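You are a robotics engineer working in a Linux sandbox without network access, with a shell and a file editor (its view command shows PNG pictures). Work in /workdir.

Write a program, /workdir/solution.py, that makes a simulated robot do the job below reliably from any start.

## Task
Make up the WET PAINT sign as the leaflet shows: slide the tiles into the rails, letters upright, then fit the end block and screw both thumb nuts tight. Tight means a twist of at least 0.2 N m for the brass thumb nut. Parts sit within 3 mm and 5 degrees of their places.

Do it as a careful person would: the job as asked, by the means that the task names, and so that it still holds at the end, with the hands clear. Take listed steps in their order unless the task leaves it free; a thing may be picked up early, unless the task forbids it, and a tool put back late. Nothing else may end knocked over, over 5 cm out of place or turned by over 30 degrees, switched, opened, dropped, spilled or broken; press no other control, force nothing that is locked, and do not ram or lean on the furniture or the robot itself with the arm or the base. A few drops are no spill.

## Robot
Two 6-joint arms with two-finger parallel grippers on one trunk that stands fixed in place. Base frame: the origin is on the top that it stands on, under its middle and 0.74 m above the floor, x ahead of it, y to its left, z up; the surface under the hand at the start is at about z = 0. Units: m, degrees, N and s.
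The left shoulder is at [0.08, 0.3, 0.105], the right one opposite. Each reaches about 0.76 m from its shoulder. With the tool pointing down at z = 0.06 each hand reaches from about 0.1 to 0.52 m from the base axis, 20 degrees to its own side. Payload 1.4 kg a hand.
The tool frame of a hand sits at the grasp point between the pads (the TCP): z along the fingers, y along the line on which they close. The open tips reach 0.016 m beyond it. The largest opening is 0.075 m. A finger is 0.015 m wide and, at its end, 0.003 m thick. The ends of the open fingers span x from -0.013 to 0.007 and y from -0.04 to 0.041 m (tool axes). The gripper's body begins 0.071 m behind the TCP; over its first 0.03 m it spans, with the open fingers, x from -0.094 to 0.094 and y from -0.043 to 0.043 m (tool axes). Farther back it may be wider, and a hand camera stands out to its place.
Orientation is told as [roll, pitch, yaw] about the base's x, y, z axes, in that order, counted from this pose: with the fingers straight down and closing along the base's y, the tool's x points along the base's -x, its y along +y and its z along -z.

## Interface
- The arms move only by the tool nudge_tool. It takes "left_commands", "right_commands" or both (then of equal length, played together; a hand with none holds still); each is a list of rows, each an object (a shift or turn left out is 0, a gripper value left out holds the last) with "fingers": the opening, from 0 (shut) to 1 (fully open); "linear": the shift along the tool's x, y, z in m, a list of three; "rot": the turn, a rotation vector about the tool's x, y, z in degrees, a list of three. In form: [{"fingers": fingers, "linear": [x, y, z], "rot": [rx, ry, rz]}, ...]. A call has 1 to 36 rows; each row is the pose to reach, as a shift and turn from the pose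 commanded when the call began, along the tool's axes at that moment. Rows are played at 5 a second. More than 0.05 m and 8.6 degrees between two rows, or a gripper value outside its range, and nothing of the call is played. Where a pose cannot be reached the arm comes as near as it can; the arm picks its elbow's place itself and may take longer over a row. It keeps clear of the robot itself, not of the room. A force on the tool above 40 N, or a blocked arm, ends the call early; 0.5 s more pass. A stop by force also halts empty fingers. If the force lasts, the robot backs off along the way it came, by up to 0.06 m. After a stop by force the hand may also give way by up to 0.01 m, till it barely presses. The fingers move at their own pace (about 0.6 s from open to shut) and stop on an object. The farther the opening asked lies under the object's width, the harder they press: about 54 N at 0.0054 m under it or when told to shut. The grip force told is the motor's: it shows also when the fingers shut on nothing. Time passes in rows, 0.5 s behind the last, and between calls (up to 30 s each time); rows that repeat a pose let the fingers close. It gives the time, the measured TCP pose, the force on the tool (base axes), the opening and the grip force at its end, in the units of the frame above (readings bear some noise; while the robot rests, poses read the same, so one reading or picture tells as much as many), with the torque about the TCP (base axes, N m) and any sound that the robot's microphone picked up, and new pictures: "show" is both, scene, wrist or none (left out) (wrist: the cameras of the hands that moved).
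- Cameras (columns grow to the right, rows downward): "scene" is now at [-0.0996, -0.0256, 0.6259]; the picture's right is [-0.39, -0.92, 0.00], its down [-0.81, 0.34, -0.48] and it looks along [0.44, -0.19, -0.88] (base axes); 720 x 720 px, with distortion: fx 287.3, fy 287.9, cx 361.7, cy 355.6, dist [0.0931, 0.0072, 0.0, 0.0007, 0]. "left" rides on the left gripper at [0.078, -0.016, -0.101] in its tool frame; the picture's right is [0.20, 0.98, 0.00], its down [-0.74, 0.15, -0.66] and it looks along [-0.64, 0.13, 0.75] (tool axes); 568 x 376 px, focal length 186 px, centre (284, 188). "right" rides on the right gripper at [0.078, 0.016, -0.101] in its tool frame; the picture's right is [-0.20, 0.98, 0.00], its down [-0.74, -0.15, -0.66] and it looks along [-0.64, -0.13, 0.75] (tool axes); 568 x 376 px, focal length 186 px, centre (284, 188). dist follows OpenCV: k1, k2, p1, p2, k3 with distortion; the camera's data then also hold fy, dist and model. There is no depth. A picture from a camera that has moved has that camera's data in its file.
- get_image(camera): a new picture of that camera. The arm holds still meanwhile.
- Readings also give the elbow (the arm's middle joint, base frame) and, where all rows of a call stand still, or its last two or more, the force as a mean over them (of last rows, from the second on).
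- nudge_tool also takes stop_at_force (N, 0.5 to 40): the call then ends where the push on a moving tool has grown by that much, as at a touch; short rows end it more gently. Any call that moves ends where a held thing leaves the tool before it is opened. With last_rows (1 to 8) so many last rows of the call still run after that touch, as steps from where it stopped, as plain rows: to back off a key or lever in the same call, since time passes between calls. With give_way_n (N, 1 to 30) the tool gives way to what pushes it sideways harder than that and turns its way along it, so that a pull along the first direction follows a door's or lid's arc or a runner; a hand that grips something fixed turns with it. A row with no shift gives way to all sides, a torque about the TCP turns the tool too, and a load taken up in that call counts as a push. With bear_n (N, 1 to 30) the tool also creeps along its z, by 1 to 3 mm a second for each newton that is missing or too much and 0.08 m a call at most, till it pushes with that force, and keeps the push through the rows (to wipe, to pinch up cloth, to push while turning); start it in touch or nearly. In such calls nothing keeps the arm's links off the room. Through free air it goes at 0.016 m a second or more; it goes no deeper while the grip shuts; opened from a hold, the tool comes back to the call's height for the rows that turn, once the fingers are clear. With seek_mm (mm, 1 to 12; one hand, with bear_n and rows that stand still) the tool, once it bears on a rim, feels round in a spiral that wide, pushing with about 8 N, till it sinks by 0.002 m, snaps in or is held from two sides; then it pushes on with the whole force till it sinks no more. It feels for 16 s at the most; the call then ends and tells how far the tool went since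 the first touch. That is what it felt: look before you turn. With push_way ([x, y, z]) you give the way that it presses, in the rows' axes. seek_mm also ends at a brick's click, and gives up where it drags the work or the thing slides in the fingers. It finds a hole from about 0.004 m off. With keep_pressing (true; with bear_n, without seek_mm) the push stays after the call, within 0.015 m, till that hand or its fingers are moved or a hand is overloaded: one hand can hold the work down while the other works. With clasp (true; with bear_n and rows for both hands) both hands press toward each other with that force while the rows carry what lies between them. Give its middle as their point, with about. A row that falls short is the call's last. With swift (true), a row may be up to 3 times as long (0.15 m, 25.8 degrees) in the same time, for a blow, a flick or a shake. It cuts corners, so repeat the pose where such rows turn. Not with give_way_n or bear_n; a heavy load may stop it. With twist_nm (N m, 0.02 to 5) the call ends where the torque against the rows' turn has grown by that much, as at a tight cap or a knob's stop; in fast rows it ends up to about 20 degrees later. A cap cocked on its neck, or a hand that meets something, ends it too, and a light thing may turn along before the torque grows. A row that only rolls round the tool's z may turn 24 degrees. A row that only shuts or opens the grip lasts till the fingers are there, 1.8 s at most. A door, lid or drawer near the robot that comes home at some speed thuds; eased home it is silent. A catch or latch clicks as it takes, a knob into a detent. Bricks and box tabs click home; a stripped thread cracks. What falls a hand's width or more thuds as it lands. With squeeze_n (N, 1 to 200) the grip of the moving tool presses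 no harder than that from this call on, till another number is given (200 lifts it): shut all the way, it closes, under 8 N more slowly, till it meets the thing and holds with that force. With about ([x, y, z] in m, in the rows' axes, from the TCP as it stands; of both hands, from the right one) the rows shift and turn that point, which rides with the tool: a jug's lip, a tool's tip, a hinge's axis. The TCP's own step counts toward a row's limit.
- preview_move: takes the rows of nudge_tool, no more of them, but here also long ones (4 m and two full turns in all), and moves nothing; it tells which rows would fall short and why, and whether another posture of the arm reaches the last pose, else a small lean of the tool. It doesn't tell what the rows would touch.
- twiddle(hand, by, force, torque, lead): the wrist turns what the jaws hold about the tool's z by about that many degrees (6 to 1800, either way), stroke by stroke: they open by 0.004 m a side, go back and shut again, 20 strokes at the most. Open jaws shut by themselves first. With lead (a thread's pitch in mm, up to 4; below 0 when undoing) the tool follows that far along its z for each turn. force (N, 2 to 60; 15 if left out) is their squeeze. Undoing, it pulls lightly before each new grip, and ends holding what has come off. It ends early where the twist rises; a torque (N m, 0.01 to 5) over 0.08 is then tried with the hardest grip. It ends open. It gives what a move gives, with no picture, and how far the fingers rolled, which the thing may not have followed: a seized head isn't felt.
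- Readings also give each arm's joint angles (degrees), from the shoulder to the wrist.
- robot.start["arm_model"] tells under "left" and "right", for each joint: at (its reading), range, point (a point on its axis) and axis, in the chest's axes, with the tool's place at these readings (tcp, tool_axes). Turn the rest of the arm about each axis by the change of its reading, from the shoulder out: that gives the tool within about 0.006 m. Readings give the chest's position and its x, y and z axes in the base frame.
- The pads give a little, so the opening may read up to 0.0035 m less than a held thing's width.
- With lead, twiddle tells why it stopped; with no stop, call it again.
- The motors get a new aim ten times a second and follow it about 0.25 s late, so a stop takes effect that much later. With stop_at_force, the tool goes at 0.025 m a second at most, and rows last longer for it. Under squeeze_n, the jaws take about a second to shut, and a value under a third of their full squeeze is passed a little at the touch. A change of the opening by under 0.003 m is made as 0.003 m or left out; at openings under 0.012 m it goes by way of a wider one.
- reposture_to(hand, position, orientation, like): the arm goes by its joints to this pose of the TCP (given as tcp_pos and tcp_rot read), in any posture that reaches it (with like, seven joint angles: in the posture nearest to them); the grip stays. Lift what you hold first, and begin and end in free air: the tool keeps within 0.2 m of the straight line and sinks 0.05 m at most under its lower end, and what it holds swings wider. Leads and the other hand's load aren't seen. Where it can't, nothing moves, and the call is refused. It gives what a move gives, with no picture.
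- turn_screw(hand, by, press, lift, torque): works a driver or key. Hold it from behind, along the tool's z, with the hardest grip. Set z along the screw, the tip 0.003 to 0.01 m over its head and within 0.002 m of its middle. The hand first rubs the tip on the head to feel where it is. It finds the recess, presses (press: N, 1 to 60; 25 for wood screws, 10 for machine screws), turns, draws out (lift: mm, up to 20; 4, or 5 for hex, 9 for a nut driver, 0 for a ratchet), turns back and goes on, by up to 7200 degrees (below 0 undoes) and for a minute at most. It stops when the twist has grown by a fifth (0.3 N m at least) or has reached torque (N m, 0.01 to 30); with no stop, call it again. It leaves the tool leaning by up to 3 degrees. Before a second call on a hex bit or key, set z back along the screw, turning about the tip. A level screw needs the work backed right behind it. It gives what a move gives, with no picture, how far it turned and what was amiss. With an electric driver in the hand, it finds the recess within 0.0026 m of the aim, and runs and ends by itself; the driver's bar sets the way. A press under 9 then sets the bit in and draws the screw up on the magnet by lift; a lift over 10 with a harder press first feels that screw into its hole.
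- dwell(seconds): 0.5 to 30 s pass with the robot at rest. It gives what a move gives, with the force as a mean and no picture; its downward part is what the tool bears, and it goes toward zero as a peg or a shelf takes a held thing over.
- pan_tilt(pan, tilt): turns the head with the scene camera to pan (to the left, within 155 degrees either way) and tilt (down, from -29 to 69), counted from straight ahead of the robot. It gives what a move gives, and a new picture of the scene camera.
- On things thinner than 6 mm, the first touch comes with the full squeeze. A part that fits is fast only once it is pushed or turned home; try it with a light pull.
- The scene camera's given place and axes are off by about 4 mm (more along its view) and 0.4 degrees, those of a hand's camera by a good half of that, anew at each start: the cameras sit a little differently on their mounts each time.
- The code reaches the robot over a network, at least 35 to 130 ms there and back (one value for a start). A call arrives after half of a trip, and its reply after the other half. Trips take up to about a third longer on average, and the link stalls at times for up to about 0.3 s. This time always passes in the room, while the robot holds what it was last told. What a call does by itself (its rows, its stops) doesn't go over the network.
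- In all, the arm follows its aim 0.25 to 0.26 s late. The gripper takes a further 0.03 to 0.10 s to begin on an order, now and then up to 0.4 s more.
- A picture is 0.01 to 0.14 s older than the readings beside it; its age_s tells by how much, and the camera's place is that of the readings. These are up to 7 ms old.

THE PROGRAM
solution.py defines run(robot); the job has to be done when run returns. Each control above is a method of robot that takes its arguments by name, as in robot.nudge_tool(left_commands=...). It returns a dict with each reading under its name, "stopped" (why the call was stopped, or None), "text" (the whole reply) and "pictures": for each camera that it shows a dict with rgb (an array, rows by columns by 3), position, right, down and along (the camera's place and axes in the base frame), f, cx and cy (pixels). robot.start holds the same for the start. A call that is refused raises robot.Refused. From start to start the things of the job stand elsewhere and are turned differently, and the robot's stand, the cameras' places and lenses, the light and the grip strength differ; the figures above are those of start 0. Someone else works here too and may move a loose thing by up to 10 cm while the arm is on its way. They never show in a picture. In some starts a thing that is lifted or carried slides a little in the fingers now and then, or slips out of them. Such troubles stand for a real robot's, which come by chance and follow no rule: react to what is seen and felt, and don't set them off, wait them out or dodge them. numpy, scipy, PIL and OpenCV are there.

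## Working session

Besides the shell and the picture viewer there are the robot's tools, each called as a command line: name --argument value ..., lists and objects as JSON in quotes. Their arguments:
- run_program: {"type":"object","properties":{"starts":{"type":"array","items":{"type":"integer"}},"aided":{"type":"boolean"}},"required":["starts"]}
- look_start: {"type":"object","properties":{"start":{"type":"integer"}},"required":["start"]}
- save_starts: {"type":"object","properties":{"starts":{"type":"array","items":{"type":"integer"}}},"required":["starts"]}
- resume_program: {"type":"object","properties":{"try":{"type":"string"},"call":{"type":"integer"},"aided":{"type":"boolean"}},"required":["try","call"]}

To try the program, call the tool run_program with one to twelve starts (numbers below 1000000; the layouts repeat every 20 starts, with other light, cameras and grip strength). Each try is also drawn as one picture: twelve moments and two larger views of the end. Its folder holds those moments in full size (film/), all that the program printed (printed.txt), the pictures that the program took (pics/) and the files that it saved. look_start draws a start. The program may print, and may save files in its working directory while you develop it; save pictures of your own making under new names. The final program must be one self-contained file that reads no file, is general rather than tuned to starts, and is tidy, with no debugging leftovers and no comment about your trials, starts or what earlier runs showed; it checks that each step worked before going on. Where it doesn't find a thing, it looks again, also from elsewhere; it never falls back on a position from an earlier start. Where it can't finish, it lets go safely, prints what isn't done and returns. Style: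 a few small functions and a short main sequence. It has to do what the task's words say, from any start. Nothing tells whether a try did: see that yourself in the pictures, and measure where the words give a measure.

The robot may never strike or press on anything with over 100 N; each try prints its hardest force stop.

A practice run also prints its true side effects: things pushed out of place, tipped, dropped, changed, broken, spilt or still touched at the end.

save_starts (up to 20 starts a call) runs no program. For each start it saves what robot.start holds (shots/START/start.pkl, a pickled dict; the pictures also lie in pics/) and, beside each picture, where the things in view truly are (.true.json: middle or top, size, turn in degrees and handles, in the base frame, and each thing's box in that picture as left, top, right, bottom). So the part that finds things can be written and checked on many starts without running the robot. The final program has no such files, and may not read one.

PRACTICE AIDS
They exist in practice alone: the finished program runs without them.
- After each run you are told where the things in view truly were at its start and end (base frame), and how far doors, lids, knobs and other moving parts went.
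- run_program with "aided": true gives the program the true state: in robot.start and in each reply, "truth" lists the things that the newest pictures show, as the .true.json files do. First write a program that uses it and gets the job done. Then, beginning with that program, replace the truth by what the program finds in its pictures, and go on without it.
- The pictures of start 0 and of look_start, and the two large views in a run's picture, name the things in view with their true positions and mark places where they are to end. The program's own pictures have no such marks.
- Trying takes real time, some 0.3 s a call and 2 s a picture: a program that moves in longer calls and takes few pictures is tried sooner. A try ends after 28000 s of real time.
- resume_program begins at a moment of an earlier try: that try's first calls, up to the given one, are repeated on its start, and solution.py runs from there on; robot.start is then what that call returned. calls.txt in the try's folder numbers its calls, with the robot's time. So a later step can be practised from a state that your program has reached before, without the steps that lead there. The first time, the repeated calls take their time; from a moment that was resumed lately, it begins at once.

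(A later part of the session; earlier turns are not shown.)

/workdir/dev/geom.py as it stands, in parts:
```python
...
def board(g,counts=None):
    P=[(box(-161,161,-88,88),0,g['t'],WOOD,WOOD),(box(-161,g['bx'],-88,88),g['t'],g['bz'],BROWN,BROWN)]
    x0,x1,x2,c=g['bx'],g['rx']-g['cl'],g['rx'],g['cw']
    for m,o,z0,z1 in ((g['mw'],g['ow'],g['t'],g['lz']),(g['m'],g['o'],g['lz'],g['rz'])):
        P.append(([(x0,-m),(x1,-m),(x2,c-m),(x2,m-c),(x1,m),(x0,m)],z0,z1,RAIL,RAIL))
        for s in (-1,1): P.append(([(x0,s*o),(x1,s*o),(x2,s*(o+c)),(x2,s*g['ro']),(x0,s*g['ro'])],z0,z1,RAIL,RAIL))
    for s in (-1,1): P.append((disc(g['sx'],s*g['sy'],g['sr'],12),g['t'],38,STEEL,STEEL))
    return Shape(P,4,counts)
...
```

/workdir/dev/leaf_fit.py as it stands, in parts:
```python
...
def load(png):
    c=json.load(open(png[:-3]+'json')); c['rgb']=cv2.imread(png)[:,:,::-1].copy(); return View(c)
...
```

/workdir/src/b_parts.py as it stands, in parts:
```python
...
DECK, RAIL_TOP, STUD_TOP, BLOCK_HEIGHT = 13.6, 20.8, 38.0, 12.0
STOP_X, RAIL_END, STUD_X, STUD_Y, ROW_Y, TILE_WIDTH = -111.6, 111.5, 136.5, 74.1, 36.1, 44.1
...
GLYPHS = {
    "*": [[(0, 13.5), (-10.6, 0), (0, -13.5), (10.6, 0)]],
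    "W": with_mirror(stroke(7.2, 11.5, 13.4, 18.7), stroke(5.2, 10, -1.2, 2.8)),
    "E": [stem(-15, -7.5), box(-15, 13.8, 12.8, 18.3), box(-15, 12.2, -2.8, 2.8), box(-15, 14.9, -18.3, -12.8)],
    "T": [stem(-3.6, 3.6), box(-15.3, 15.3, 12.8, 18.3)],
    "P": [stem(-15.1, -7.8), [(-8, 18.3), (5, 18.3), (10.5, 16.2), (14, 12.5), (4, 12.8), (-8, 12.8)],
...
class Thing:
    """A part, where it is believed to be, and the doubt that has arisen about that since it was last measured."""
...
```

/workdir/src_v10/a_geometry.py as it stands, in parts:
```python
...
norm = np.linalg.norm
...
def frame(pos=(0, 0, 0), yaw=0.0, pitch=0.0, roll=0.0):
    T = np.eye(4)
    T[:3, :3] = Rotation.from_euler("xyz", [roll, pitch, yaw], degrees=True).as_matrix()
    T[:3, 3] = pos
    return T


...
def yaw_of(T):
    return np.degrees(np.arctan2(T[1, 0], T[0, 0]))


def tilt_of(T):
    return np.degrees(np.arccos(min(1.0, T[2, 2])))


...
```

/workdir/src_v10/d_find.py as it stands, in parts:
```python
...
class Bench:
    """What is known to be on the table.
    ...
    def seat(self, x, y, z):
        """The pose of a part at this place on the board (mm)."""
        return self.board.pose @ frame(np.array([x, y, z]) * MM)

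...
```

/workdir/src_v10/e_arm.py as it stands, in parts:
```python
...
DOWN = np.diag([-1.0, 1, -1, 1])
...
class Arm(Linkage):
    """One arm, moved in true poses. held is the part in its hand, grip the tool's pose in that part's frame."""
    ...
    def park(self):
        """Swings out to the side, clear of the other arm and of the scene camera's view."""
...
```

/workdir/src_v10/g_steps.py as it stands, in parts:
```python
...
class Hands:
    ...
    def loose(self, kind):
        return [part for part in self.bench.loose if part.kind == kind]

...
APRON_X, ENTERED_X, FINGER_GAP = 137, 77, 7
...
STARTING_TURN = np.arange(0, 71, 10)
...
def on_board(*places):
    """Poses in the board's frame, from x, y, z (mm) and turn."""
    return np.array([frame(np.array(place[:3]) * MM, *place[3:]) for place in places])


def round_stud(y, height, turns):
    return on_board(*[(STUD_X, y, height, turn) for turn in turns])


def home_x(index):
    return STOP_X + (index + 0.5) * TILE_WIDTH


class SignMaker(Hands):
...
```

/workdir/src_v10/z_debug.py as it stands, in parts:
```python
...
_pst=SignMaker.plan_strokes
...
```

```bash
cd /workdir && cat src/a_geometry.py src/c_vision.py
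```

```text
"""Makes up the WET PAINT sign: tiles into the rails, the end block onto its studs, the thumb nuts tight.

All poses are 4 x 4 matrices in the base frame. The parts are found with the scene camera and then
measured with the hand cameras, by laying their outlines on the edges of the picture. The same
measurements tell how far each hand truly is from where its motors say.
"""
import contextlib
import itertools
import re

import cv2
import numpy as np
from scipy.linalg import block_diag
from scipy.optimize import linear_sum_assignment, linprog
from scipy.spatial import ConvexHull
from scipy.spatial.transform import Rotation

MM = 0.001
inv = np.linalg.inv
norm = np.linalg.norm


class Trouble(Exception):
    """A step that did not work."""


# ---------------------------------------------------------------- poses

def frame(pos=(0, 0, 0), yaw=0.0, pitch=0.0, roll=0.0):
    T = np.eye(4)
    T[:3, :3] = Rotation.from_euler("xyz", [roll, pitch, yaw], degrees=True).as_matrix()
    T[:3, 3] = pos
    return T


def rotation(axes):
    return Rotation.from_matrix(np.transpose(axes)).as_matrix()


def apply(T, points):
    shift = T[:3, 3] if T.ndim == 2 else T[..., None, :3, 3]
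    return np.asarray(points) @ np.swapaxes(T[..., :3, :3], -1, -2) + shift


def yaw_of(T):
    return np.degrees(np.arctan2(T[1, 0], T[0, 0]))


def tilt_of(T):
    return np.degrees(np.arccos(min(1.0, T[2, 2])))


def wrap(degrees, period=360):
    return (degrees + period / 2) % period - period / 2


def nudged(T, twist):
    """T shifted by twist[:3] and turned about its own origin by twist[3:], along the base axes."""
    out = T.copy()
    out[:3, :3] = Rotation.from_rotvec(twist[3:]).as_matrix() @ T[:3, :3]
    out[:3, 3] += twist[:3]
    return out


def twist_between(A, B):
    return np.r_[B[:3, 3] - A[:3, 3], Rotation.from_matrix(B[:3, :3] @ A[:3, :3].T).as_rotvec()]


def raised(T, height):
    return frame((0, 0, height)) @ T


def spread(shift, height, tilt, yaw):
    """Standard deviations of a twist, from millimetres and degrees."""
    return np.r_[np.array([shift, shift, height]) * MM, np.radians([tilt, tilt, yaw])]


def level(shift, yaw):
    """The same for a thing that is known to lie flat."""
    return spread(shift, 0.1, 0.05, yaw)


def independent(*spreads):
    return np.diag(np.concatenate(spreads) ** 2)


EXACT = np.full(6, 1e-6)




# ---------------------------------------------------------------- measuring in a picture

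def features(rgb):
    """Brightness and two colour ratios, so that steps between materials hardly depend on the light."""
    g = np.log(np.asarray(rgb, np.float32) + 25)
    return np.stack([0.5 * g.mean(-1), g[..., 0] - g[..., 1], g[..., 1] - g[..., 2]], -1)


def sample(image, px):
    px = px.astype(np.float32)
    return cv2.remap(image, px[..., 0], px[..., 1], cv2.INTER_LINEAR, borderMode=cv2.BORDER_REPLICATE)


class View:
    """One picture with its camera; solids are the parts of the hand in front of it, in the camera's frame."""

    def __init__(self, picture):
        self.rgb = picture["rgb"].astype(np.float32)
        self.feat = features(cv2.GaussianBlur(self.rgb, (0, 0), 0.6))
        self.pose = frame(picture["position"])
        self.pose[:3, :3] = rotation([picture["right"], picture["down"], picture["along"]])
        self.focal = np.array([picture["f"], picture.get("fy", picture["f"])])
        self.centre = np.array([picture["cx"], picture["cy"]]) - 0.5
        self.dist = picture.get("dist", np.zeros(5))
        self.solids, self.colours = [], COLOURS.copy()

    def project(self, points):
        q = apply(inv(self.pose), points)
        xy = q[..., :2] / np.maximum(q[..., 2:], 1e-3)
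        x, y, r2 = xy[..., 0], xy[..., 1], np.minimum((xy ** 2).sum(-1), 9)
        k1, k2, p1, p2, k3 = self.dist
        skew = np.stack([2 * p1 * x * y + p2 * (r2 + 2 * x * x), p1 * (r2 + 2 * y * y) + 2 * p2 * x * y], -1)
        return (xy * (1 + r2 * (k1 + r2 * (k2 + r2 * k3)))[..., None] + skew) * self.focal + self.centre

    def inside(self, px, margin=3):
        return ((px > margin) & (px < np.array(self.rgb.shape[1::-1]) - 1 - margin)).all(-1)

    def heed_glare(self, nut):
        """Takes the colour of brass from this nut's top, if that mirrors a lamp."""
        top = apply(raised(nut.pose, nut.shape.size[2]), nut.foot(0.6, 6))
        colour = np.median(sample(self.rgb, self.project(top[None]))[0], axis=0)
        if colour[:2].min() > 200:
            self.colours[BRASS] = colour

    def contour(self, thing, scenery):
        """The thing's edge points that show here: their indices, normals and the colour step across them."""
        points = apply(thing.pose, thing.shape.points)
        index = np.flatnonzero(self.inside(self.project(points)))
        points, tangents = points[index], thing.shape.tangents[index] @ thing.pose[:3, :3].T
        rays = points - self.pose[:3, 3]
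        across = np.cross(rays, tangents)
        sine = norm(across, axis=1) / norm(rays, axis=1)
        across /= np.maximum(sine, 1e-6)[:, None] * self.focal[0]
        targets = np.vstack([points + k * across for k in (-1.2, -0.05, 0.05, 1.2)])
        bodies = [(t.pose, t.shape.solids) for t in scenery] + [(self.pose, self.solids)]
        stuff, depth = (a.reshape(4, -1) for a in cast(self.pose[:3, 3], targets, bodies))
        step = features(self.colours[stuff[3]]) - features(self.colours[stuff[0]])
        good = (stuff[0] == stuff[1]) & (stuff[2] == stuff[3]) & (stuff != HAND).all(0) & (sine > 0.25)
        good &= (abs(depth[1:3].min(0) - 1) * norm(rays, axis=1) < 2 * MM) & (norm(step, axis=1) > 0.1)
        along = self.project(points[good] + 1e-5 * tangents[good]) - self.project(points[good])
        return index[good], np.c_[-along[:, 1], along[:, 0]] / norm(along, axis=1, keepdims=True), step[good]

    def edges(self, thing, scenery, reach):
        """For each contour point the best edge within reach pixels: index, pixel, normal, strength, contrast due."""
        index, normals, step = self.contour(thing, scenery)
        if len(index) == 0:
            return index, normals, normals, np.zeros(0), np.zeros(0)
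        px, rows = self.project(apply(thing.pose, thing.shape.points[index])), np.arange(len(index))
        s = np.arange(-reach - 2, reach + 2.01, 0.5)
        grid, aside = px[:, None] + s[None, :, None] * normals[:, None], 0.8 * normals[:, None, ::-1] * [1, -1]
        feat, rgb = (sum(sample(image, grid + k * aside) for k in (-1, 0, 1)) / 3 for image in (self.feat, self.rgb))
        s, change, size = s[2:-2], feat[:, 4:] - feat[:, :-4], norm(step, axis=1, keepdims=True)
        match = np.einsum("nsc,nc->ns", change, step / size)
        score = match * np.maximum(match, 0) / (norm(change, axis=2) + 1e-6) / size
        best = (np.minimum(score, 0.6 + 0.3 * score) * np.exp(-0.4 * (s / reach) ** 2))[:, 2:-2].argmax(1) + 2
        change = rgb[:, 3:-1] - rgb[:, 1:-3]
        slope = np.einsum("nsc,nc->ns", change, change[rows, best])
        peak = np.clip(best + slope[rows[:, None], best[:, None] + np.arange(-2, 3)].argmax(1) - 2, 1, len(s) - 2)
        a, b, c = (slope[rows, peak + k] for k in (-1, 0, 1))
        offset = s[peak] + 0.5 * np.clip(0.5 * (a - c) / np.minimum(a - 2 * b + c, -1e-6), -1, 1)
        return index, px + offset[:, None] * normals, normals, score[rows, best], size[:, 0]

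    def support(self, things, scenery):
        """The share of the things' outlines that lies on edges, along the worse direction; 0 if little shows."""
        marks = [np.zeros((3, 0))]
        for thing in things:
            index, target, normals, strength, contrast = self.edges(thing, scenery, 2)
            miss = ((target - self.project(apply(thing.pose, thing.shape.points[index]))) * normals).sum(1)
            marks.append([(abs(miss) < 1.2) & (strength > 0.15), abs(thing.shape.tangents[index, 0]), contrast])
        met, along_x, contrast = np.hstack(marks)
        groups = [group for group in (along_x < 0.8, along_x > 0.6) if group.sum() >= 25] + [along_x >= 0]
        weights = np.minimum(contrast, 0.7) ** 2
        return min(np.average(met[k], weights=weights[k]) for k in groups) if len(met) >= 15 else 0


def misses(view, thing, found, scale):
    """Weighted distances from a thing's outline to the edges found, and their slopes by camera and thing twist."""
    index, target, normals, strength, _ = found
    points = apply(thing.pose, thing.shape.points[index])
    px = view.project(points)
    miss = ((target - px) * normals).sum(1)
    slope = np.stack([((view.project(points + 1e-6 * e) - px) * normals).sum(1) for e in np.eye(3)], 1) / 1e-6
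    by_camera, by_thing = (np.c_[slope, np.cross(points - T[:3, 3], slope)] for T in (view.pose, thing.pose))
    weight = np.clip(strength / 0.3, 0, 1) / (1 + (miss / scale) ** 2) / max(scale, 0.7)
    return weight * miss, weight[:, None] * np.c_[-by_camera, by_thing]


def fit(view, things, scenery, prior, reaches, expected=None, ignored=()):
    """Moves the camera and the things till the outlines lie on the edges; returns the covariance of their twists.

    prior is that covariance beforehand, the camera's first, about the expected poses (else the present ones).
    """
    movers, known = [view] + things, inv(prior)
    expected = expected or [mover.pose for mover in movers]
    for reach in reaches:
        found = {thing: view.edges(thing, scenery, reach) for thing in things if thing not in ignored}
        for scale in (reach / 2, reach / 4, max(reach / 6, 0.4)):
            H, g = known.copy(), known @ np.concatenate([twist_between(m.pose, T) for m, T in zip(movers, expected)])
            for thing in found:
                miss, J = misses(view, thing, found[thing], scale)
                rows = np.r_[:6, 6 * movers.index(thing) + np.arange(6)]
                H[np.ix_(rows, rows)] += J.T @ J
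                g[rows] += J.T @ miss
            for mover, twist in zip(movers, np.linalg.solve(H, g).reshape(-1, 6)):
                mover.pose = nudged(mover.pose, twist)
    return inv(H)


def line_up(view, things, cov):
    """Tries many camera poses within the covariance, and takes the one that lays the outlines nearest to edges."""
    marks = [np.zeros((0, 9))]
    for thing in things:
        index, normals, step = view.contour(thing, things)
        wanted = normals[:, :, None] * (step / (step ** 2).sum(1, keepdims=True))[:, None]
        marks.append(np.c_[apply(thing.pose, thing.shape.points[index]), wanted.reshape(-1, 6)])
    marks = np.vstack(marks)
    marks = marks[::len(marks) // 300 + 1]
    best, random = np.zeros((1, 6)), np.random.default_rng(0)
    for blur, share, count in ((4, 1.5, 5000), (2.5, 0.4, 60), (1.8, 0.15, 40)):
        soft = cv2.GaussianBlur(view.feat, (0, 0), blur) * blur / 2.8
        slopes = np.dstack([cv2.Sobel(soft, -1, 1, 0), cv2.Sobel(soft, -1, 0, 1)])
        twists = np.vstack(best[:, None] + share * random.multivariate_normal(np.zeros(6), cov, (len(best), count)))
        turns = Rotation.from_rotvec(twists[:, 3:]).as_matrix() @ view.pose[:3, :3]
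        q = (marks[:, :3] - view.pose[:3, 3] - twists[:, None, :3]) @ turns
        px = q[..., :2] / q[..., 2:] * view.focal + view.centre
        at = np.clip(px.round().astype(int), 0, np.array(view.rgb.shape[1::-1]) - 1)
        match = np.clip(np.einsum("rnc,nc->rn", slopes[at[..., 1], at[..., 0]], marks[:, 3:]), -0.2, 0.6)
        best = twists[np.argsort(-(match * view.inside(px)).sum(1))[:40]]
    view.pose = nudged(view.pose, best[0])
```

```bash
cd /workdir && cat src/d_find.py src/f_plan.py
```

```text
# ---------------------------------------------------------------- finding things

def plan_of(shape, cell, margin):
    """How a shape looks from above, as features."""
    half = np.round((shape.size[:2] / 2 + margin) / cell).astype(int)
    fine = np.zeros((*(4 * (2 * half[::-1] + 1)), 3), np.float32)
    fine[:] = (COLOURS[TABLE] + COLOURS[TRAY]) / 2
    for outline, _, _, top, _ in sorted(shape.prisms, key=lambda prism: prism[2]):
        corners = (np.array(outline) * MM / cell + half) * 4 + 1.5
        cv2.fillPoly(fine, [corners.round().astype(np.int32)], COLOURS[top].tolist())
    coarse = cv2.resize(fine, None, fx=0.25, fy=0.25, interpolation=cv2.INTER_AREA)
    return features(cv2.GaussianBlur(coarse, (0, 0), 0.6))


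def best_match(view, kind, centre, radius, shape=None):
    """Score and pose where a thing of this kind fits best about a centre; brass glints, so its light counts less."""
    shape, weights = shape or SHAPES[kind], np.float32([0.4 if kind == "nut" else 1, 1, 1])
    cell, height = max(2 * MM, shape.size.max() / 70), {"block": 6, "nut": 9, "board": 17}.get(kind, 12) * MM
    plan = plan_of(shape, cell, 0 if kind in GLYPHS else 7 * MM)
    steps, half = int(radius / cell), np.array(plan.shape[1::-1]) // 2
    grid = np.dstack(np.meshgrid(*[np.arange(-steps - h, steps + h + 1) * cell for h in half], [height]))
    grain = np.random.default_rng(0).normal(0, 0.02, grid.shape).astype(np.float32)
    found = []
    for yaw in np.arange(0, SYMMETRY.get(kind, 360), 5) - 180:
        chart = sample(view.feat, view.project(apply(frame(centre, yaw), grid))) + grain
        _, score, _, at = cv2.minMaxLoc(cv2.matchTemplate(chart * weights, plan * weights, cv2.TM_CCOEFF_NORMED))
        found.append((score, frame(centre, yaw) @ frame((*(np.array(at) - steps) * cell, 0))))
    return max(found, key=lambda match: match[0])


def like(thing, pose, period=None):
    """The pose, or that of its look-alikes which is turned most like the thing."""
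    turn = yaw_of(thing.pose) - yaw_of(pose)
    return pose @ frame(yaw=turn - wrap(turn, period or SYMMETRY.get(thing.kind, 360)))


def patches(view, material, smallest, longest, hidden=()):
    """Patches of a material's colour within the arms' range, off the hidden things: middle, size (mm), turn."""
    grid = np.dstack(np.meshgrid(np.arange(-50, 600, 2), np.arange(-800, 750, 2), [13])) * MM
    px = view.project(grid)
    chart, shown = sample(view.feat, px), view.inside(px)
    grey = shown & (norm(chart[..., 1:], axis=-1) < 0.2)
    light, redder, yellower = np.moveaxis(chart - (np.median(chart[grey], axis=0) if grey.any() else 0), -1, 0)
    mask = shown & {RED: redder - yellower > 0.3,
                    FACE: (light > 0.1) & (abs(redder) < 0.1) & (abs(yellower) < 0.12),
                    BRASS: (yellower > 0.45) & (redder < 0.3),
                    BROWN: (redder > 0.12) & (abs(yellower - 0.14) < 0.16) & (light < -0.08),
                    TRAY: (yellower > 0.14) & (redder < 0.28) & (light > -0.15)}[material]
    for thing in hidden:
        mask &= (abs(apply(inv(thing.pose), grid)) > thing.shape.size / 2 + 10 * MM)[..., :2].any(-1)
    mask = cv2.morphologyEx(mask.astype(np.uint8), cv2.MORPH_OPEN, np.ones((7, 7) if material == BROWN else (1, 1)))
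    count, labels, stats, _ = cv2.connectedComponentsWithStats(mask)
    boxes = [cv2.minAreaRect((grid[labels == k][:, :2] / MM).astype(np.float32))
             for k in range(1, count) if stats[k, cv2.CC_STAT_AREA] * 4 > smallest]
    return [(np.r_[middle, 0] * MM, size, turn) for middle, size, turn in boxes if max(size) < longest]


def trays_in(view, board, earlier):
    """The trays, each where it suits the picture better: at its patch of colour, or where it was before."""
    trays = earlier + [Thing("tray", frame(middle, turn + 90 * (size[0] > size[1])))
                       for middle, size, turn in patches(view, TRAY, 15000, 320, [board]) if min(size) > 190]
    for tray in trays:
        tray.doubt = level(5, 3)
        fit(view, [tray], [tray], independent(EXACT, tray.doubt), (4, 3))
    trays.sort(key=lambda tray: -view.support([tray], [tray]))
    return [tray for k, tray in enumerate(trays) if all(apart(tray, better) > 0.2 for better in trays[:k])]


def leaflets_in(view):
    """The stand of the leaflet; the front edge of its white patch is where it meets the table."""
    stands = [Thing("leaflet", frame(middle, wrap(turn, 90)) @ frame((-min(size) / 2 * MM, 0, 0)))
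              for middle, size, turn in patches(view, FACE, 4000, 600) if max(size) > 400 and middle[0] > 0.35]
    for stand in stands:
        fit(view, [stand], [stand], independent(EXACT, level(10, 3)), (16, 10, 6, 3))
    return stands


def tiles_in(view):
    """The tiles that show, each red patch given the letter that suits it best among those of the sign."""
    letters = ROWS[0][0] + ROWS[1][0]
    tried = [{letter: best_match(view, letter, middle, 8 * MM) for letter in GLYPHS}
             for middle, _, _ in patches(view, RED, 140, 64)]
    scores = np.array([[spot[letter][0] for letter in letters] for spot in tried]).reshape(-1, len(letters))
    return [Thing(letters[k], tried[i][letters[k]][1]) for i, k in zip(*linear_sum_assignment(scores, maximize=True))
            if scores[i, k] > max(0.6, scores[i].max() - 0.06)]


def parts_in(view, board):
    """The tiles, block and nuts that show, as if they lay on the table; a tile face down is a "back".

    Small patches of brass on the screwed block are screws. On the board's busy ground a part need match less well.
    """
    parts, screwed_block = tiles_in(view), Thing("block", board.pose @ frame((-STUD_X * MM, 0, 0)))
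    brass = [middle for middle, size, _ in patches(view, BRASS, 120, 70)
             if max(size) > 18 or clearance(middle[None], [screwed_block])[0] > 10 * MM]
    white = [middle for middle, _, _ in patches(view, FACE, 1300, 80, parts)]
    brown = [middle for middle, size, _ in patches(view, BROWN, 4000, 202, [screwed_block])
             if max(size) > 165 and min(size) < 82]
    for kind, least, found in (("nut", 0.66, brass), ("back", 0.52, white), ("block", 0.42, brown)):
        tried = sorted((best_match(view, kind, middle, 22 * MM) for middle in found), key=lambda match: -match[0])
        for score, pose in tried:
            part, on_board = Thing(kind, pose), clearance(pose[None, :3, 3], [board])[0] < 5 * MM
            twin = any(better.kind == kind and apart(part, better) < 15 * MM for better in parts)
            if score > least - 0.12 * on_board and not twin:
                parts.append(part)
    return parts


def rested(part, pose, share, things):
    """The part as it would come to rest from this pose: askew, if this share of its underside spans an edge."""
    foot, flat = part.foot(share, 13), frame((*pose[:2, 3], 0), yaw_of(pose))
    bodies = [(thing.pose, thing.shape.solids) for thing in things]
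    heights = 1 - np.minimum(cast(flat[:3, 3] + (0, 0, 1), apply(flat, foot), bodies)[1], 1)
    *slopes, height = linprog([0, 0, 1], -(foot + (0, 0, 1)), -heights, bounds=(None, None)).x
    return Thing(part.kind, flat @ frame((0, 0, height), 0, *np.degrees(np.arctan(slopes)) * (-1, 1)))


def likeliest(view, guesses, scenery):
    """Fits each guess to the picture; returns the one that the edges bear out best, and its support."""
    for guess in guesses:
        fit(view, [guess], scenery + [guess], independent(EXACT, spread(4, 2, 3, 6)), (8, 5, 3, 2))
    return max(((guess, view.support([guess], scenery + [guess])) for guess in guesses), key=lambda pair: pair[1])


def how_it_lies(view, part, things):
    """A part that may have fallen, as a picture from close by shows it.

    A nut may also stand on its rim, or be upturned: then its hub makes the top look uneven.
    """
    scenery = [thing for thing in things if thing is not part]
    seen = like(part, best_match(view, part.kind, part.pose[:3, 3], 35 * MM)[1])
    sight = view.pose[:3, 3] - seen[:3, 3]
    places = [frame(sight / sight[2] * (height * MM - seen[2, 3])) @ seen for height in (0, 4, 8, 13, 19, 26)]
    best, support = likeliest(view, [rested(part, T, share, scenery) for T in places for share in (0.6, 1.1)], scenery)
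    if part.kind == "nut":
        ground = 0 if tilt_of(best.pose) > 20 else best.pose[2, 3]
        nearer = seen[:3, 3] + sight / sight[2] * (ground - seen[2, 3] + np.array([4 * MM, 4 * MM, 0]))
        wheels = [Thing("standing nut", frame(nearer, turn)) for turn in range(0, 360, 30)]
        wheel, more = likeliest(view, wheels, scenery)
        rings = np.array([np.c_[disc(0, 0, radius, 24), np.full(24, 13.8)] for radius in range(5, 10)]) * MM
        bends = abs(np.diff(sample(view.feat, view.project(apply(best.pose, rings)))[..., 0], 2, axis=0)).max(0)
        if more > support + 0.2:
            best, support = wheel, more
        elif np.percentile(bends, 70) > 0.032:
            best = Thing("upturned nut", best.pose)
    return best if support > 0.45 else part


class Bench:
    """What is known to be on the table.

    Parts go from loose to fitted (on the board, still movable) to fixed (one body with the board).
    """

    def __init__(self):
        self.board, self.trays, self.leaflets = Thing("board"), [], []
        self.loose, self.fitted, self.fixed = [], [], []

    @property
    def things(self):
        return [self.board] + self.fitted + self.trays + self.loose

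    def seat(self, x, y, z):
        """The pose of a part at this place on the board (mm)."""
        return self.board.pose @ frame(np.array([x, y, z]) * MM)

    def place_of(self, thing):
        """Where on the board a thing is (mm), and how it is turned against it."""
        T = inv(self.board.pose) @ thing.pose
        return *(T[:3, 3] / MM), yaw_of(T)

    def mount(self, part):
        self.loose.remove(part)
        self.fitted.append(part)

    def fix(self, parts):
        self.board.shape = joined(self.board, parts)
        self.fixed += [(part.kind, inv(self.board.pose) @ part.pose) for part in parts]
        self.loose = [part for part in self.loose if part not in parts]
        self.fitted = [part for part in self.fitted if part not in parts]

    def survey(self, view):
        """Finds everything anew in a picture of the whole table; parts that it does not show stay as they were."""
        score, pose = best_match(view, "board", (0.3, 0, 0), 0.4, joined(self.board, self.fitted))
        if score < 0.5:
            raise Trouble("the board is not to be seen")
        shift = (like(self.board, pose, 180) if self.fitted or self.fixed else pose) @ inv(self.board.pose)
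        for thing in [self.board] + self.fitted:
            thing.pose, thing.doubt = shift @ thing.pose, level(5, 3)
        earlier = [part for part in self.loose if part.pose[2, 3] < 30 * MM and part.kind != "back"]
        self.loose, self.trays = [], trays_in(view, self.board, self.trays)
        self.leaflets = leaflets_in(view) or self.leaflets
        self.add_seen(view)
        flat = [thing for thing in self.things if thing.doubt[2] < MM]
        fit(view, flat, self.things, independent(EXACT, *[thing.doubt for thing in flat]), (3, 2, 2))
        for old in earlier:
            old.doubt = np.maximum(old.doubt, level(5, 3))
            for part in self.loose:
                if part.kind == old.kind and apart(part, old) < 30 * MM:
                    part.pose = like(old, part.pose)
        self.add(earlier)

    def add_seen(self, view):
        parts = parts_in(view, self.board)
        for part in parts:
            self.lay(part, view.pose[:3, 3])
        self.add(parts)

    def add(self, parts):
        """Adds those of the parts that are not known yet."""
        known = self.loose + self.fitted + [Thing(kind, self.board.pose @ place) for kind, place in self.fixed]
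        kinds = [thing.kind for thing in known]
        for part in parts:
            gaps = {thing: apart(thing, part) for thing in known if thing.kind == part.kind}
            if min(gaps.values(), default=np.inf) < 1.3 * part.shape.size[0]:
                known.remove(min(gaps, key=gaps.get))
            elif kinds.count(part.kind) < STOCK.count(part.kind):
                self.loose.append(part)
                kinds.append(part.kind)

    def lay(self, part, eye):
        """Moves a part along the line of sight, from the table onto what lies under it or would hide it."""
        foot, top = apply(part.pose, part.foot(0.8, 13)), (0, 0, part.shape.size[2])
        bodies = [(thing.pose, thing.shape.solids) for thing in [self.board] + self.trays]
        hidden = np.mean(cast(eye, foot + top, bodies)[1] < 1) > 0.4
        source = eye - top if hidden else part.pose[:3, 3] + (0, 0, 1)
        heights = source[2] * (1 - np.minimum(cast(source, foot, bodies)[1], 1))
        part.pose = frame((eye - part.pose[:3, 3]) * np.median(heights) / eye[2]) @ part.pose
        if heights.max() > 6 * MM:
            part.doubt = spread(6, 5, 8, 4)


# ---------------------------------------------------------------- choosing hand, grip and way

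LEANS = (0, 8, -8, 16, -16, 24, -24, 32, -32)
RELAY_COST, ROBOT_FRONT, FAR_OUT = 8, 0.115, 0.43
PLAY = np.array([16, 8, 50]) * MM


def grips_of(turns, above):
    """Tool poses in a part's frame, the finger tips this far (mm) above its foot, and the cost of their lean."""
    choices = list(itertools.product(turns, LEANS))
    grips = [frame((0, 0, above * MM), turn, lean) @ frame((0, 0, FINGER_TIP)) @ DOWN for turn, lean in choices]
    return np.array(grips), np.array([(lean / 10) ** 2 for _, lean in choices])


def chance(shape, setbacks):
    """Extra costs that make a repeated attempt differ from the one before."""
    return np.random.default_rng(setbacks).random(shape) * 2 * setbacks


def across(grip):
    """Whether a grip closes along the part's x."""
    return abs(grip[..., 0, 1]) > 0.7


def crowding(part, grip, opening, things):
    """The cost of bringing the fingers close to other things, as they come down open and shut on the part."""
    shut, wide_open = part.shape.size[0 if across(grip) else 1] / 2 / MM + 3, opening / 2 / MM
    points = [(x, side * y, z) for z, x0, x1, thick in FINGER_CUTS for x in np.linspace(x0, x1, 3)
              for y in np.linspace(shut, wide_open + thick + 2, 4) for side in (-1, 1)]
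    gap = clearance(apply(part.pose @ grip, np.array(points) * MM), [t for t in things if t is not part]).min()
    return max(5 - gap / MM, 0) ** 2 / 2


def strains(arms, sites, grips):
    """The worst strain along each site's poses, by arm, site and grip."""
    return np.array([arm.strain(sites[:, :, None] @ grips).max(1) for arm in arms])


def free_spots(part, things):
    """Places on the bare table between the arms with room for the part and the fingers: from above, then down."""
    spots = np.array([frame((x, y, 0), yaw) for x in np.arange(0.14, FAR_OUT, 0.02)
                      for y in np.arange(-0.24, 0.25, 0.02) for yaw in range(0, 360, 30)])
    outline = apply(spots, part.foot(1.1, 3) + (0, 0, 2 * MM))
    clear = clearance(outline, [t for t in things if t is not part]).min(1) > 20 * MM
    spots = spots[clear & (outline[..., 0].min(1) > ROBOT_FRONT)]
    return np.stack([raised(spots, 20 * MM), spots], 1)


def easiest(arms, costs, sites, grips, width, source=None, openings=None, margin=6 * MM):
    """The cheapest arm, site and grip that keep clear of the robot itself; the other arm is parked for it.

    The fingers are width apart at the sites. Choices that turn out to be barred there become infinite in costs.
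    """
    known, doubts = {}, np.zeros_like(costs)

    def can(arm, poses, opening):
        key = arm.hand, poses.tobytes(), opening
        if key not in known:
            known[key] = arm.can(poses, opening, margin)
        return known[key]

    while np.isfinite(costs.min()) and len(known) < 400:
        a, site, grip = np.unravel_index((costs + doubts).argmin(), costs.shape)
        arms[1 - a].park()
        if source is not None and not can(arms[a], source @ grips[grip], openings[grip]):
            costs[a, :, grip] = np.inf
        elif not can(arms[a], sites[site] @ grips[grip], width):
            costs[a, site, (grips == grips[grip]).all((1, 2))] = np.inf
            doubts[a, site] += 0.3
        else:
            return arms[a], site, grip
        doubts[a] += 0.3
    raise Trouble("no hand reaches the place")


def plan_move(arms, things, part, places, setbacks):
    """Arm, grip and opening that take a part to one of the places, or to a spot from which a hand can.

    Also returns the index of that place or the pose of that spot. After setbacks the choice varies.
    """
    turns = {"nut": range(0, 360, 30), "block": (90, 270)}.get(part.kind, range(0, 360, 90))
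    grips, leans = grips_of(turns, 5.5 if part.kind in ("nut", "block") else 4.5)
    width, fitting = part.shape.size[0], across(grips) | (part.kind == "nut")
    source = np.array([raised(part.pose, 15 * MM), part.pose])
    take = strains(arms, source[None], grips) + leans + np.where(fitting, 0, 5)
    sites, put = places, strains(arms, places, grips) + np.where(fitting, leans, np.inf)
    if setbacks or (take + put).min() > 2:
        finisher, place, last = easiest(arms, put, places, grips, width)
        spots, k = free_spots(part, things), arms.index(finisher)
        there = strains(arms, spots, grips)
        onward = there[k, :, last, None] + put[k, place, last] + leans[last] + RELAY_COST
        sites, put = [*places, *spots], np.concatenate([put, there + leans + onward], 1)
    openings = np.minimum(np.where(fitting, *part.shape.size[:2])[:, None] + PLAY, FULL_OPENING).ravel()
    grips, costs = grips.repeat(len(PLAY), 0), (take + put).repeat(len(PLAY), 2)
    costs += [crowding(part, *choice, things) + k % len(PLAY) for k, choice in enumerate(zip(grips, openings))]
    costs += chance((2, 1, len(grips)), setbacks) + chance((len(sites), 1), setbacks) / 3
    arm, site, grip = easiest(arms, costs, sites, grips, width, source, openings, (6 - setbacks) * MM)
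    return arm, grips[grip], openings[grip], (site if site < len(places) else sites[site][1])
```

```bash
cd /workdir && ls -la dev | awk '{print $5,$9}' | tr '\n' ';'; echo; python3 - <<'EOF'
import json,glob,numpy as np
np.set_printoptions(precision=0,suppress=True,linewidth=200)
for s in range(20):
    th={}
    for f in sorted(glob.glob(f'/workdir/shots/{s}/pics/*.true.json')):
        for t in json.load(open(f))['things']: th[(t['name'],tuple(t['centre']))]=t
    b=[t for t in th.values() if 'board' in t['name']][0]
    c=np.array(b['centre'][:2])*1000; a=np.radians(b['yaw']); R=np.array([[np.cos(a),-np.sin(a)],[np.sin(a),np.cos(a)]])
    st=[c+R@(136.5,y) for y in (74,-74)]
    g=lambda n:[np.array(t['centre'][:2])*1000 for t in th.values() if n in t['name']]
    print(s,c,b['yaw'],'studs',*st,'|',*['%.0f/%.0f'%(np.hypot(*(p-(80,-300))),np.hypot(*(p-(80,300)))) for p in st],'nuts',*g('nut'),'trays',*g('tray'),'leaf',*g('leaf'))
EOF
```

```text
 ;4096 .;4096 ..;164372 D.pkl;147276 D2.pkl;1998 armfit.py;2434 ba.py;1390 bias.py;6107 d.txt;1629 data.py;622 feel.py;541 fric.py;1683 fric2.py;3817 geom.py;868 heldstat.py;1378 kin.py;1188 leaf2.py;1591 leaf3.py;995 leaf4.py;971 leaf_fit.py;720 lib.py;1372 rect.py;1048 t1.py;444 t_back.py;3455 t_blk.py;1647 t_block.py;1465 t_cam.py;812 t_cand.py;1458 t_col.py;634 t_crop.py;1727 t_ekf.py;1356 t_find.py;3251 t_finger.py;970 t_glare.py;716 t_ik.py;1285 t_leaf.py;651 t_leaf2.py;886 t_leaf3.py;438 t_lens.py;731 t_lens2.py;1074 t_lies.py;2625 t_model.py;2260 t_model2.py;470 t_nut.py;1461 t_nut2.py;1044 t_onboard.py;3337 t_path.py;1687 t_plan.py;836 t_reg.py;1633 t_rim.py;1209 t_rough.py;754 t_rough2.py;1261 t_screw.py;1505 t_screw2.py;1934 t_shade.py;674 t_stand.py;12468 vis.py;
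0 [ 305. -224.] 41.0 studs [359. -79.] [ 457. -190.] | 357/471 392/618 nuts [ 106. -461.] [ 257. -564.] trays [346. 124.] [ 371. -593.] leaf
1 [ 308. -210.] 116.0 studs [ 182. -120.] [315. -55.] | 207/432 339/425 nuts [ 299. -514.] [ 123. -431.] trays [ 365. -537.] [367. 121.] leaf
2 [ 362. -144.] -104.0 studs [ 401. -294.] [ 257. -259.] | 321/675 182/586 nuts [ 270. -362.] [ 144. -313.] trays [368. 206.] [ 332. -546.] leaf
3 [300.  74.] -148.0 studs [223. -61.] [145.  64.] | 279/389 370/244 nuts [ 253. -116.] [  69. -171.] trays [ 387. -285.] [336. 458.] leaf
4 [ 393. -105.] 87.0 studs [326.  35.] [474.  27.] | 416/362 512/479 nuts [ 247. -275.] trays [329. 207.] [ 354. -460.] leaf [623. -82.]
5 [ 320. -156.] -94.0 studs [ 384. -297.] [ 237. -287.] | 304/670 157/608 nuts [ 302. -492.] [ 307. -357.] trays [335. 202.] [ 387. -543.] leaf
6 [333. -97.] -81.0 studs [ 427. -220.] [ 281. -243.] | 356/626 209/579 nuts [ 233. -313.] [ 286. -418.] trays [372. 250.] [ 399. -480.] leaf
7 [253.  -6.] -161.0 studs [ 148. -120.] [100.  20.] | 192/426 320/281 nuts [ 206. -232.] trays [267. 314.] [ 286. -445.] leaf [ 554. -183.]
8 [262. -98.] 174.0 studs [ 119. -157.] [134. -10.] | 148/459 295/315 nuts [ 211. -399.] [ 230. -470.] trays [ 320. -464.] [342. 151.] leaf
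9 [279. 121.] -5.0 studs [421. 183.] [409.  35.] | 591/361 469/422 nuts [ 267. -191.] [ 120. -132.] trays [ 386. -272.] [345. 436.] leaf
10 [261.  27.] -21.0 studs [415.  47.] [362. -91.] | 482/420 351/482 nuts [ 152. -161.] [ 189. -243.] trays [335. 355.] [ 343. -353.] leaf
11 [ 304. -133.] -105.0 studs [ 340. -284.] [ 197. -246.] | 261/639 129/558 nuts [ 234. -379.] trays [361. 198.] [ 337. -462.] leaf [ 631. -107.]
12 [ 357. -235.] -114.0 studs [ 369. -390.] [ 234. -330.] | 303/748 157/648 nuts [ 289. -488.] [ 107. -448.] trays [ 355. -558.] [366. 140.] leaf
13 [352. -94.] -88.0 studs [ 431. -228.] [ 283. -233.] | 358/634 214/570 nuts [ 191. -237.] [ 264. -411.] trays [368. 236.] [ 353. -424.] leaf
14 [ 351. -187.] -91.0 studs [ 423. -325.] [ 275. -322.] | 344/713 196/652 nuts [ 165. -391.] [ 226. -319.] trays [318. 172.] [ 389. -526.] leaf
15 [361. -89.] -93.0 studs [ 428. -229.] [ 280. -221.] | 355/633 215/558 nuts [ 159. -239.] trays [322. 247.] [ 393. -478.] leaf
16 [254. 107.] 6.0 studs [382. 195.] [397.  48.] | 580/320 471/406 nuts [ 256. -228.] [  96. -106.] trays [ 321. -296.] [316. 446.] leaf
17 [274. -51.] 178.0 studs [ 135. -120.] [140.  28.] | 188/424 333/279 nuts [ 147. -241.] [ 217. -225.] trays [330. 344.] [ 369. -380.] leaf
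18 [304. -90.] -177.0 studs [ 172. -171.] [164. -23.] | 158/480 289/334 nuts [ 198. -237.] trays [355. 203.] [ 316. -439.] leaf [ 629. -146.]
19 [263. -23.] -27.0 studs [418. -19.] [ 351. -151.] | 440/465 309/526 nuts [ 247. -224.] [ 247. -317.] trays [362. 349.] [ 352. -377.] leaf
```

```bash
cd /workdir && cat dev/lib.py dev/t_plan.py; cat build.sh; cat src/x_prev.py | head -30
```

```text
import sys,pickle,glob,time,json
exec(''.join(open('/workdir/src/'+f).read() for f in ('a_geometry.py','b_parts.py','c_vision.py','d_find.py','e_arm.py')))
np.set_printoptions(precision=1,suppress=True,linewidth=200)
def fmt(t): return np.r_[t[:3]*1000,np.degrees(t[3:])]
def kind(n): return 'board' if 'board' in n else 'tray' if 'tray' in n else 'block' if n=='end block' else 'nut' if 'nut' in n else ('*' if 'diamond' in n else n.split()[1].upper()) if 'tile' in n else None
def true_things(truth):
    out={}
    for x in truth:
        k=kind(x['name'])
        if k: t=Thing(k,frame((*x['centre'][:2],x['foot_top_z'][0]),x['yaw'])); t.doubt=level(.4,.3); out[k,tuple(x['centre'])]=t
    return list(out.values())
import sys,pickle,glob,time,json
exec(''.join(open('/workdir/src/'+f).read() for f in ('a_geometry.py','b_parts.py','c_vision.py','d_find.py','e_arm.py','f_plan.py','g_steps.py')))
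def kind(n): return 'board' if 'board' in n else 'tray' if 'tray' in n else 'block' if n=='end block' else 'nut' if 'nut' in n else ('*' if 'diamond' in n else n.split()[1].upper()) if 'tile' in n else None
Arm.can=lambda s,p,o,m:True; Arm.park=lambda s:None
for n in map(int,sys.argv[1:]):
    class R: Refused=KeyError; start=pickle.load(open(f'/workdir/shots/{n}/start.pkl','rb'))
    m=SignMaker(R); b=m.bench
    for x in json.load(open(glob.glob(f'/workdir/shots/{n}/pics/*scene.true.json')[0]))['things']:
        k=kind(x['name'])
        if k:
            t=Thing(k,frame((*x['centre'][:2],x['foot_top_z'][0]),x['yaw']))
            if k=='board': b.board=t
            else: (b.trays if k=='tray' else b.loose).append(t)
    out=[]; t0=time.time()
    for p in b.loose:
        if p.kind=='nut': places=np.array([round_stud(STUD_Y, STUD_TOP + 3, turn - STARTING_TURN) for turn in range(0, 360, 30)])
        elif p.kind=='block': places=np.array([on_board(*[(STUD_X, 0, z, turn) for z in (STUD_TOP, STUD_TOP + 5, DECK)]) for turn in (0, 180)])
        else: places=on_board((APRON_X, ROW_Y, DECK + 15), (APRON_X, ROW_Y, DECK), (77, ROW_Y, DECK))[None]
        a,g,o,goal=plan_move(m.arms,b.things,p,b.board.pose@places,0)
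        out.append('%s:%s%.0f/%.0f/%.0f%s'%(p.kind[:2],a.hand[0],yaw_of(g@DOWN),tilt_of(g@DOWN),o*1000,'' if np.ndim(goal)==0 else '>%d,%d'%tuple(goal[:2,3]*1000)))
    a,g,arc=m.plan_strokes(STUD_Y)
    print(n,' '.join(out),a.hand[0],np.ptp(arc),'%.0fs'%(time.time()-t0))
#!/bin/bash
cd /workdir/src; cat "$@" > ../solution.py
import time
np.set_printoptions(precision=2,suppress=True,linewidth=200)
def run(robot):
    L,R=Arm(robot,'left'),Arm(robot,'right')
    L.travel(frame((.1,.53,.13),80)@DOWN,.12)
    R.travel(frame((.26,-.2,.08),25)@DOWN,.1)
    def prev(T):
        r=robot.preview_move(right_commands=[R.row(raised(T,.04)),R.row(T)]); return r
    r=prev(frame((.3,-.1,.03),30)@DOWN); print({k:v for k,v in r.items()})
    r=prev(frame((.05,-.02,.03),90)@DOWN); print({k:v for k,v in r.items()})
    r=prev(frame((.13,-.3,.02),0)@DOWN); print({k:v for k,v in r.items()})
    t0=time.time()
    for roll in (-100,-50,0,50,100):
        print('mast roll',roll)
        for x in (.2,.16,.12,.08):
            s=''
            for y in (.1,.06,.02,-.02,-.06,-.1):
                sw=np.degrees(np.arctan2(y+.3,x-.06)); t=prev(frame((x,y,.035),sw+roll)@DOWN)['text']
                s+=' X' if 'short' in t and 'none' not in t.lower() and 'no row' not in t.lower() else ' .'
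            print(x,s)
    print(time.time()-t0)
    for roll in (-100,-50,0,50,100):
        for rad in (.14,.12,.1,.08,.06):
            print(roll,rad,prev(frame((.06+rad,-.3,.02),roll)@DOWN)['text'][:200].replace('\n',' | '))
```

```bash
cd /workdir && cat > dev/mk_syn.py <<'EOF'
import json,glob,sys,numpy as np
def kind(n): return 'board' if 'board' in n else 'tray' if 'tray' in n else 'block' if n=='end block' else 'nut' if 'nut' in n else 'leaflet' if 'leaflet' in n else ('*' if 'diamond' in n else n.split()[1].upper()) if 'tile' in n else None
L=[]
for s in range(20):
    th={}
    for f in sorted(glob.glob(f'/workdir/shots/{s}/pics/*.true.json')):
        for t in json.load(open(f))['things']:
            k=kind(t['name'])
            if k and k!='leaflet': th[k,tuple(t['centre'])]=(k,t['centre'][0],t['centre'][1],t['foot_top_z'][0],t['yaw'])
    L.append(list(th.values()))
rng=np.random.default_rng(int(sys.argv[1])); out=[]
def rot(a): a=np.radians(a); return np.array([[np.cos(a),-np.sin(a)],[np.sin(a),np.cos(a)]])
while len(out)<int(sys.argv[2]):
    s=rng.integers(20); d=rng.uniform(-1,1,2)*(.02,.04); lay=[]
    for k,x,y,z,yaw in L[s]:
        if k=='board':
            x,y=np.array([x,y])+rng.uniform(-.02,.02,2); yaw=yaw+rng.uniform(-20,20) if len(out)%2 else rng.uniform(-180,180)
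            c=np.array([x,y])+d; R=rot(yaw)
        lay.append((k,round(float(x+d[0]),3),round(float(y+d[1]),3),z,round(float(yaw))))
    st=np.array([c+R@(.1365,y) for y in (.074,-.074)]); corners=np.array([c+R@(a,b) for a in (-.161,0,.161) for b in (-.088,.088)])
    sh=np.linalg.norm(st[:,None]-[(.08,-.3),(.08,.3)],axis=2).min(1)
    if sh.max()>.49 or sh.min()<.12 or corners[:,0].min()<.065 or corners[:,0].max()>.52 or np.linalg.norm(corners[:,None]-[(.06,-.3),(.06,.3)],axis=2).min()<.1: continue
    if any(k=='tray' and (abs((corners-(x,y))@rot(yaw))<(.12,.145)).all(1).any() for k,x,y,z,yaw in lay): continue
    lay=[t for t in lay if t[0]!='nut' or not (abs((np.array(t[1:3])-c)@R)<(.19,.12)).all() and np.hypot(t[1]-.06,t[2]+.3)>.083]
    if not any(t[0]=='nut' for t in lay): continue
    out.append((int(s),lay))
open('/workdir/src/z_syn_data.py','w').write('\nSYN=%r\n'%out)
EOF
cat > src/z_syn.py <<'EOF'

class _Planned(Exception): pass
def _run(robot):
    m = SignMaker(robot)
    for a in m.arms: a.park()
    def stop(*a,**k): raise _Planned
    Arm.travel=stop; note=[]
    m.pick=lambda arm,part,grip,op: (setattr(arm,'held',part),note.append('%s%.0f'%(arm.hand[0],tilt_of(grip@DOWN))))
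    def sd(arm,spot): arm.held.pose=spot; arm.held=None; note.append('>')
    m.set_down=sd
    globals()['plan_move']=_pm
    for n,(s,lay) in enumerate(SYN):
        b=m.bench=Bench(); c0=_T[2]; t0=_time.time(); res=[]
        for k,x,y,z,yaw in lay:
            t=Thing(k,frame((x,y,z),yaw))
            if k=='board': b.board=t
            else: (b.trays if k=='tray' else b.loose).append(t)
        def tryit(name,f,*a):
            note.clear(); c=_T[2]
            try: f(*a)
            except _Planned: note.append('ok')
            except (Trouble,robot.Refused,ValueError) as e: note.append('FAIL(%s)'%str(e)[:12])
            for arm in m.arms: arm.held=None
            res.append(name+':'+''.join(note)+('[%d]'%(_T[2]-c) if _T[2]-c>40 else ''))
        def fetch(part,places):
            p=part.pose
            try: m.fetch(part,places)
            finally: part.pose=p
        for letter,y in (('E',ROW_Y),('A',-ROW_Y)):
            tryit(letter,fetch,m.loose(letter)[0],on_board((APRON_X, y, DECK + 15), (APRON_X, y, DECK), (home_x(4)+7, y, DECK))[None])
            tryit('push',m.push,[Thing('T',b.seat(home_x(4)+8,y,DECK))],y,home_x(4)-1.5)
        b.loose=[t for t in b.loose if t.kind not in GLYPHS]
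        tryit('B',fetch,m.loose('block')[0],np.array([on_board(*[(STUD_X, 0, z, turn) for z in (STUD_TOP, STUD_TOP + 5, DECK + 3)]) for turn in (0, 180)]))
        b.loose=m.loose('nut')
        for nut,y in zip(b.loose*2,(STUD_Y,-STUD_Y)):
            tryit('N',fetch,nut,np.array([[*round_stud(y, STUD_TOP + 3, [turn]), *round_stud(y, STUD_TOP - 8, turn - STARTING_TURN)] for turn in range(0, 360, 30)]))
            def strokes():
                arm,grip,arc=_pst(m,y); note.append('%s%.0f/%.0f'%(arm.hand[0],tilt_of(grip@DOWN),np.ptp(arc)))
            tryit('S',strokes)
        print(n,'L%d'%s,(b.board.pose[:2,3]*1000).round(),round(yaw_of(b.board.pose)),*res,'%ds'%(_time.time()-t0),flush=True)
EOF
python3 dev/mk_syn.py 1 60 && ./mk.sh z_debug.py z_syn_data.py z_syn.py
```

```text
1816 solution.py
```

run_program --starts '[0]' --aided true

```text
start 0: the program ran to its end; ended at 2357 s after 4643 calls; force stops 0; side effects: none; picture: runs/073_start0/film.png
truly, at the start (base frame, m): railed sign board middle [0.305, -0.224, 0.019], turned 41.0 degrees; diamond tile middle [0.434, 0.081, 0.011], turned -88.0 degrees; letter w tile middle [0.465, -0.526, 0.011], turned -97.0 degrees; letter e tile middle [0.345, 0.169, 0.011], turned -88.0 degrees; letter t tile middle [0.262, 0.076, 0.011], turned -88.0 degrees; diamond tile middle [0.371, -0.59, 0.011], turned -97.0 degrees; letter p tile middle [0.259, 0.166, 0.011], turned -88.0 degrees; letter a tile middle [0.457, -0.6, 0.011], turned -97.0 degrees; letter i tile middle [0.431, 0.171, 0.011], turned -88.0 degrees; letter n tile middle [0.348, 0.079, 0.011], turned -88.0 degrees; letter t tile middle [0.38, -0.516, 0.011], turned -97.0 degrees; end block middle [0.392, -0.67,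 0.01], turned -97.0 degrees; brass thumb nut middle [0.106, -0.461, 0.007], turned -152.0 degrees; brass thumb nut middle [0.257, -0.564, 0.011], turned -47.0 degrees; tile tray middle [0.346, 0.124, 0.007], turned -88.0 degrees; end block tray middle [0.371, -0.593, 0.007], turned -97.0 degrees
truly, at the end (base frame, m): railed sign board middle [0.305, -0.224, 0.019], turned 41.0 degrees; diamond tile middle [0.434, 0.081, 0.011], turned -88.0 degrees; letter w tile middle [0.465, -0.526, 0.011], turned -97.0 degrees; letter e tile middle [0.345, 0.169, 0.011], turned -88.0 degrees; letter t tile middle [0.262, 0.076, 0.011], turned -88.0 degrees; diamond tile middle [0.371, -0.59, 0.011], turned -97.0 degrees; letter p tile middle [0.259, 0.166, 0.011], turned -88.0 degrees; letter a tile middle [0.457, -0.6, 0.011], turned -97.0 degrees; letter i tile middle [0.431, 0.171, 0.011], turned -88.0 degrees; letter n tile middle [0.348, 0.079, 0.011], turned -88.0 degrees; letter t tile middle [0.38, -0.516, 0.011], turned -97.0 degrees; end block middle [0.392, -0.67, 0.01], turned -97.0 degrees; brass thumb nut middle [0.257, -0.564, 0.011], turned -47.0 degrees; end block tray middle [0.371, -0.593, 0.007], turned -97.0 degrees; orange t-shirt middle [0.297, -0.84, 0.035], its own corners (two of the hem, then the upper outer ends) [[0.216, -0.835, 0.002], [0.292, -0.817, 0.001], [0.313, -0.938, 0.001], [0.236, -0.767, 0.003]], the middle of its top edge [0.389, -0.893, 0.002], 17% lying open
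```

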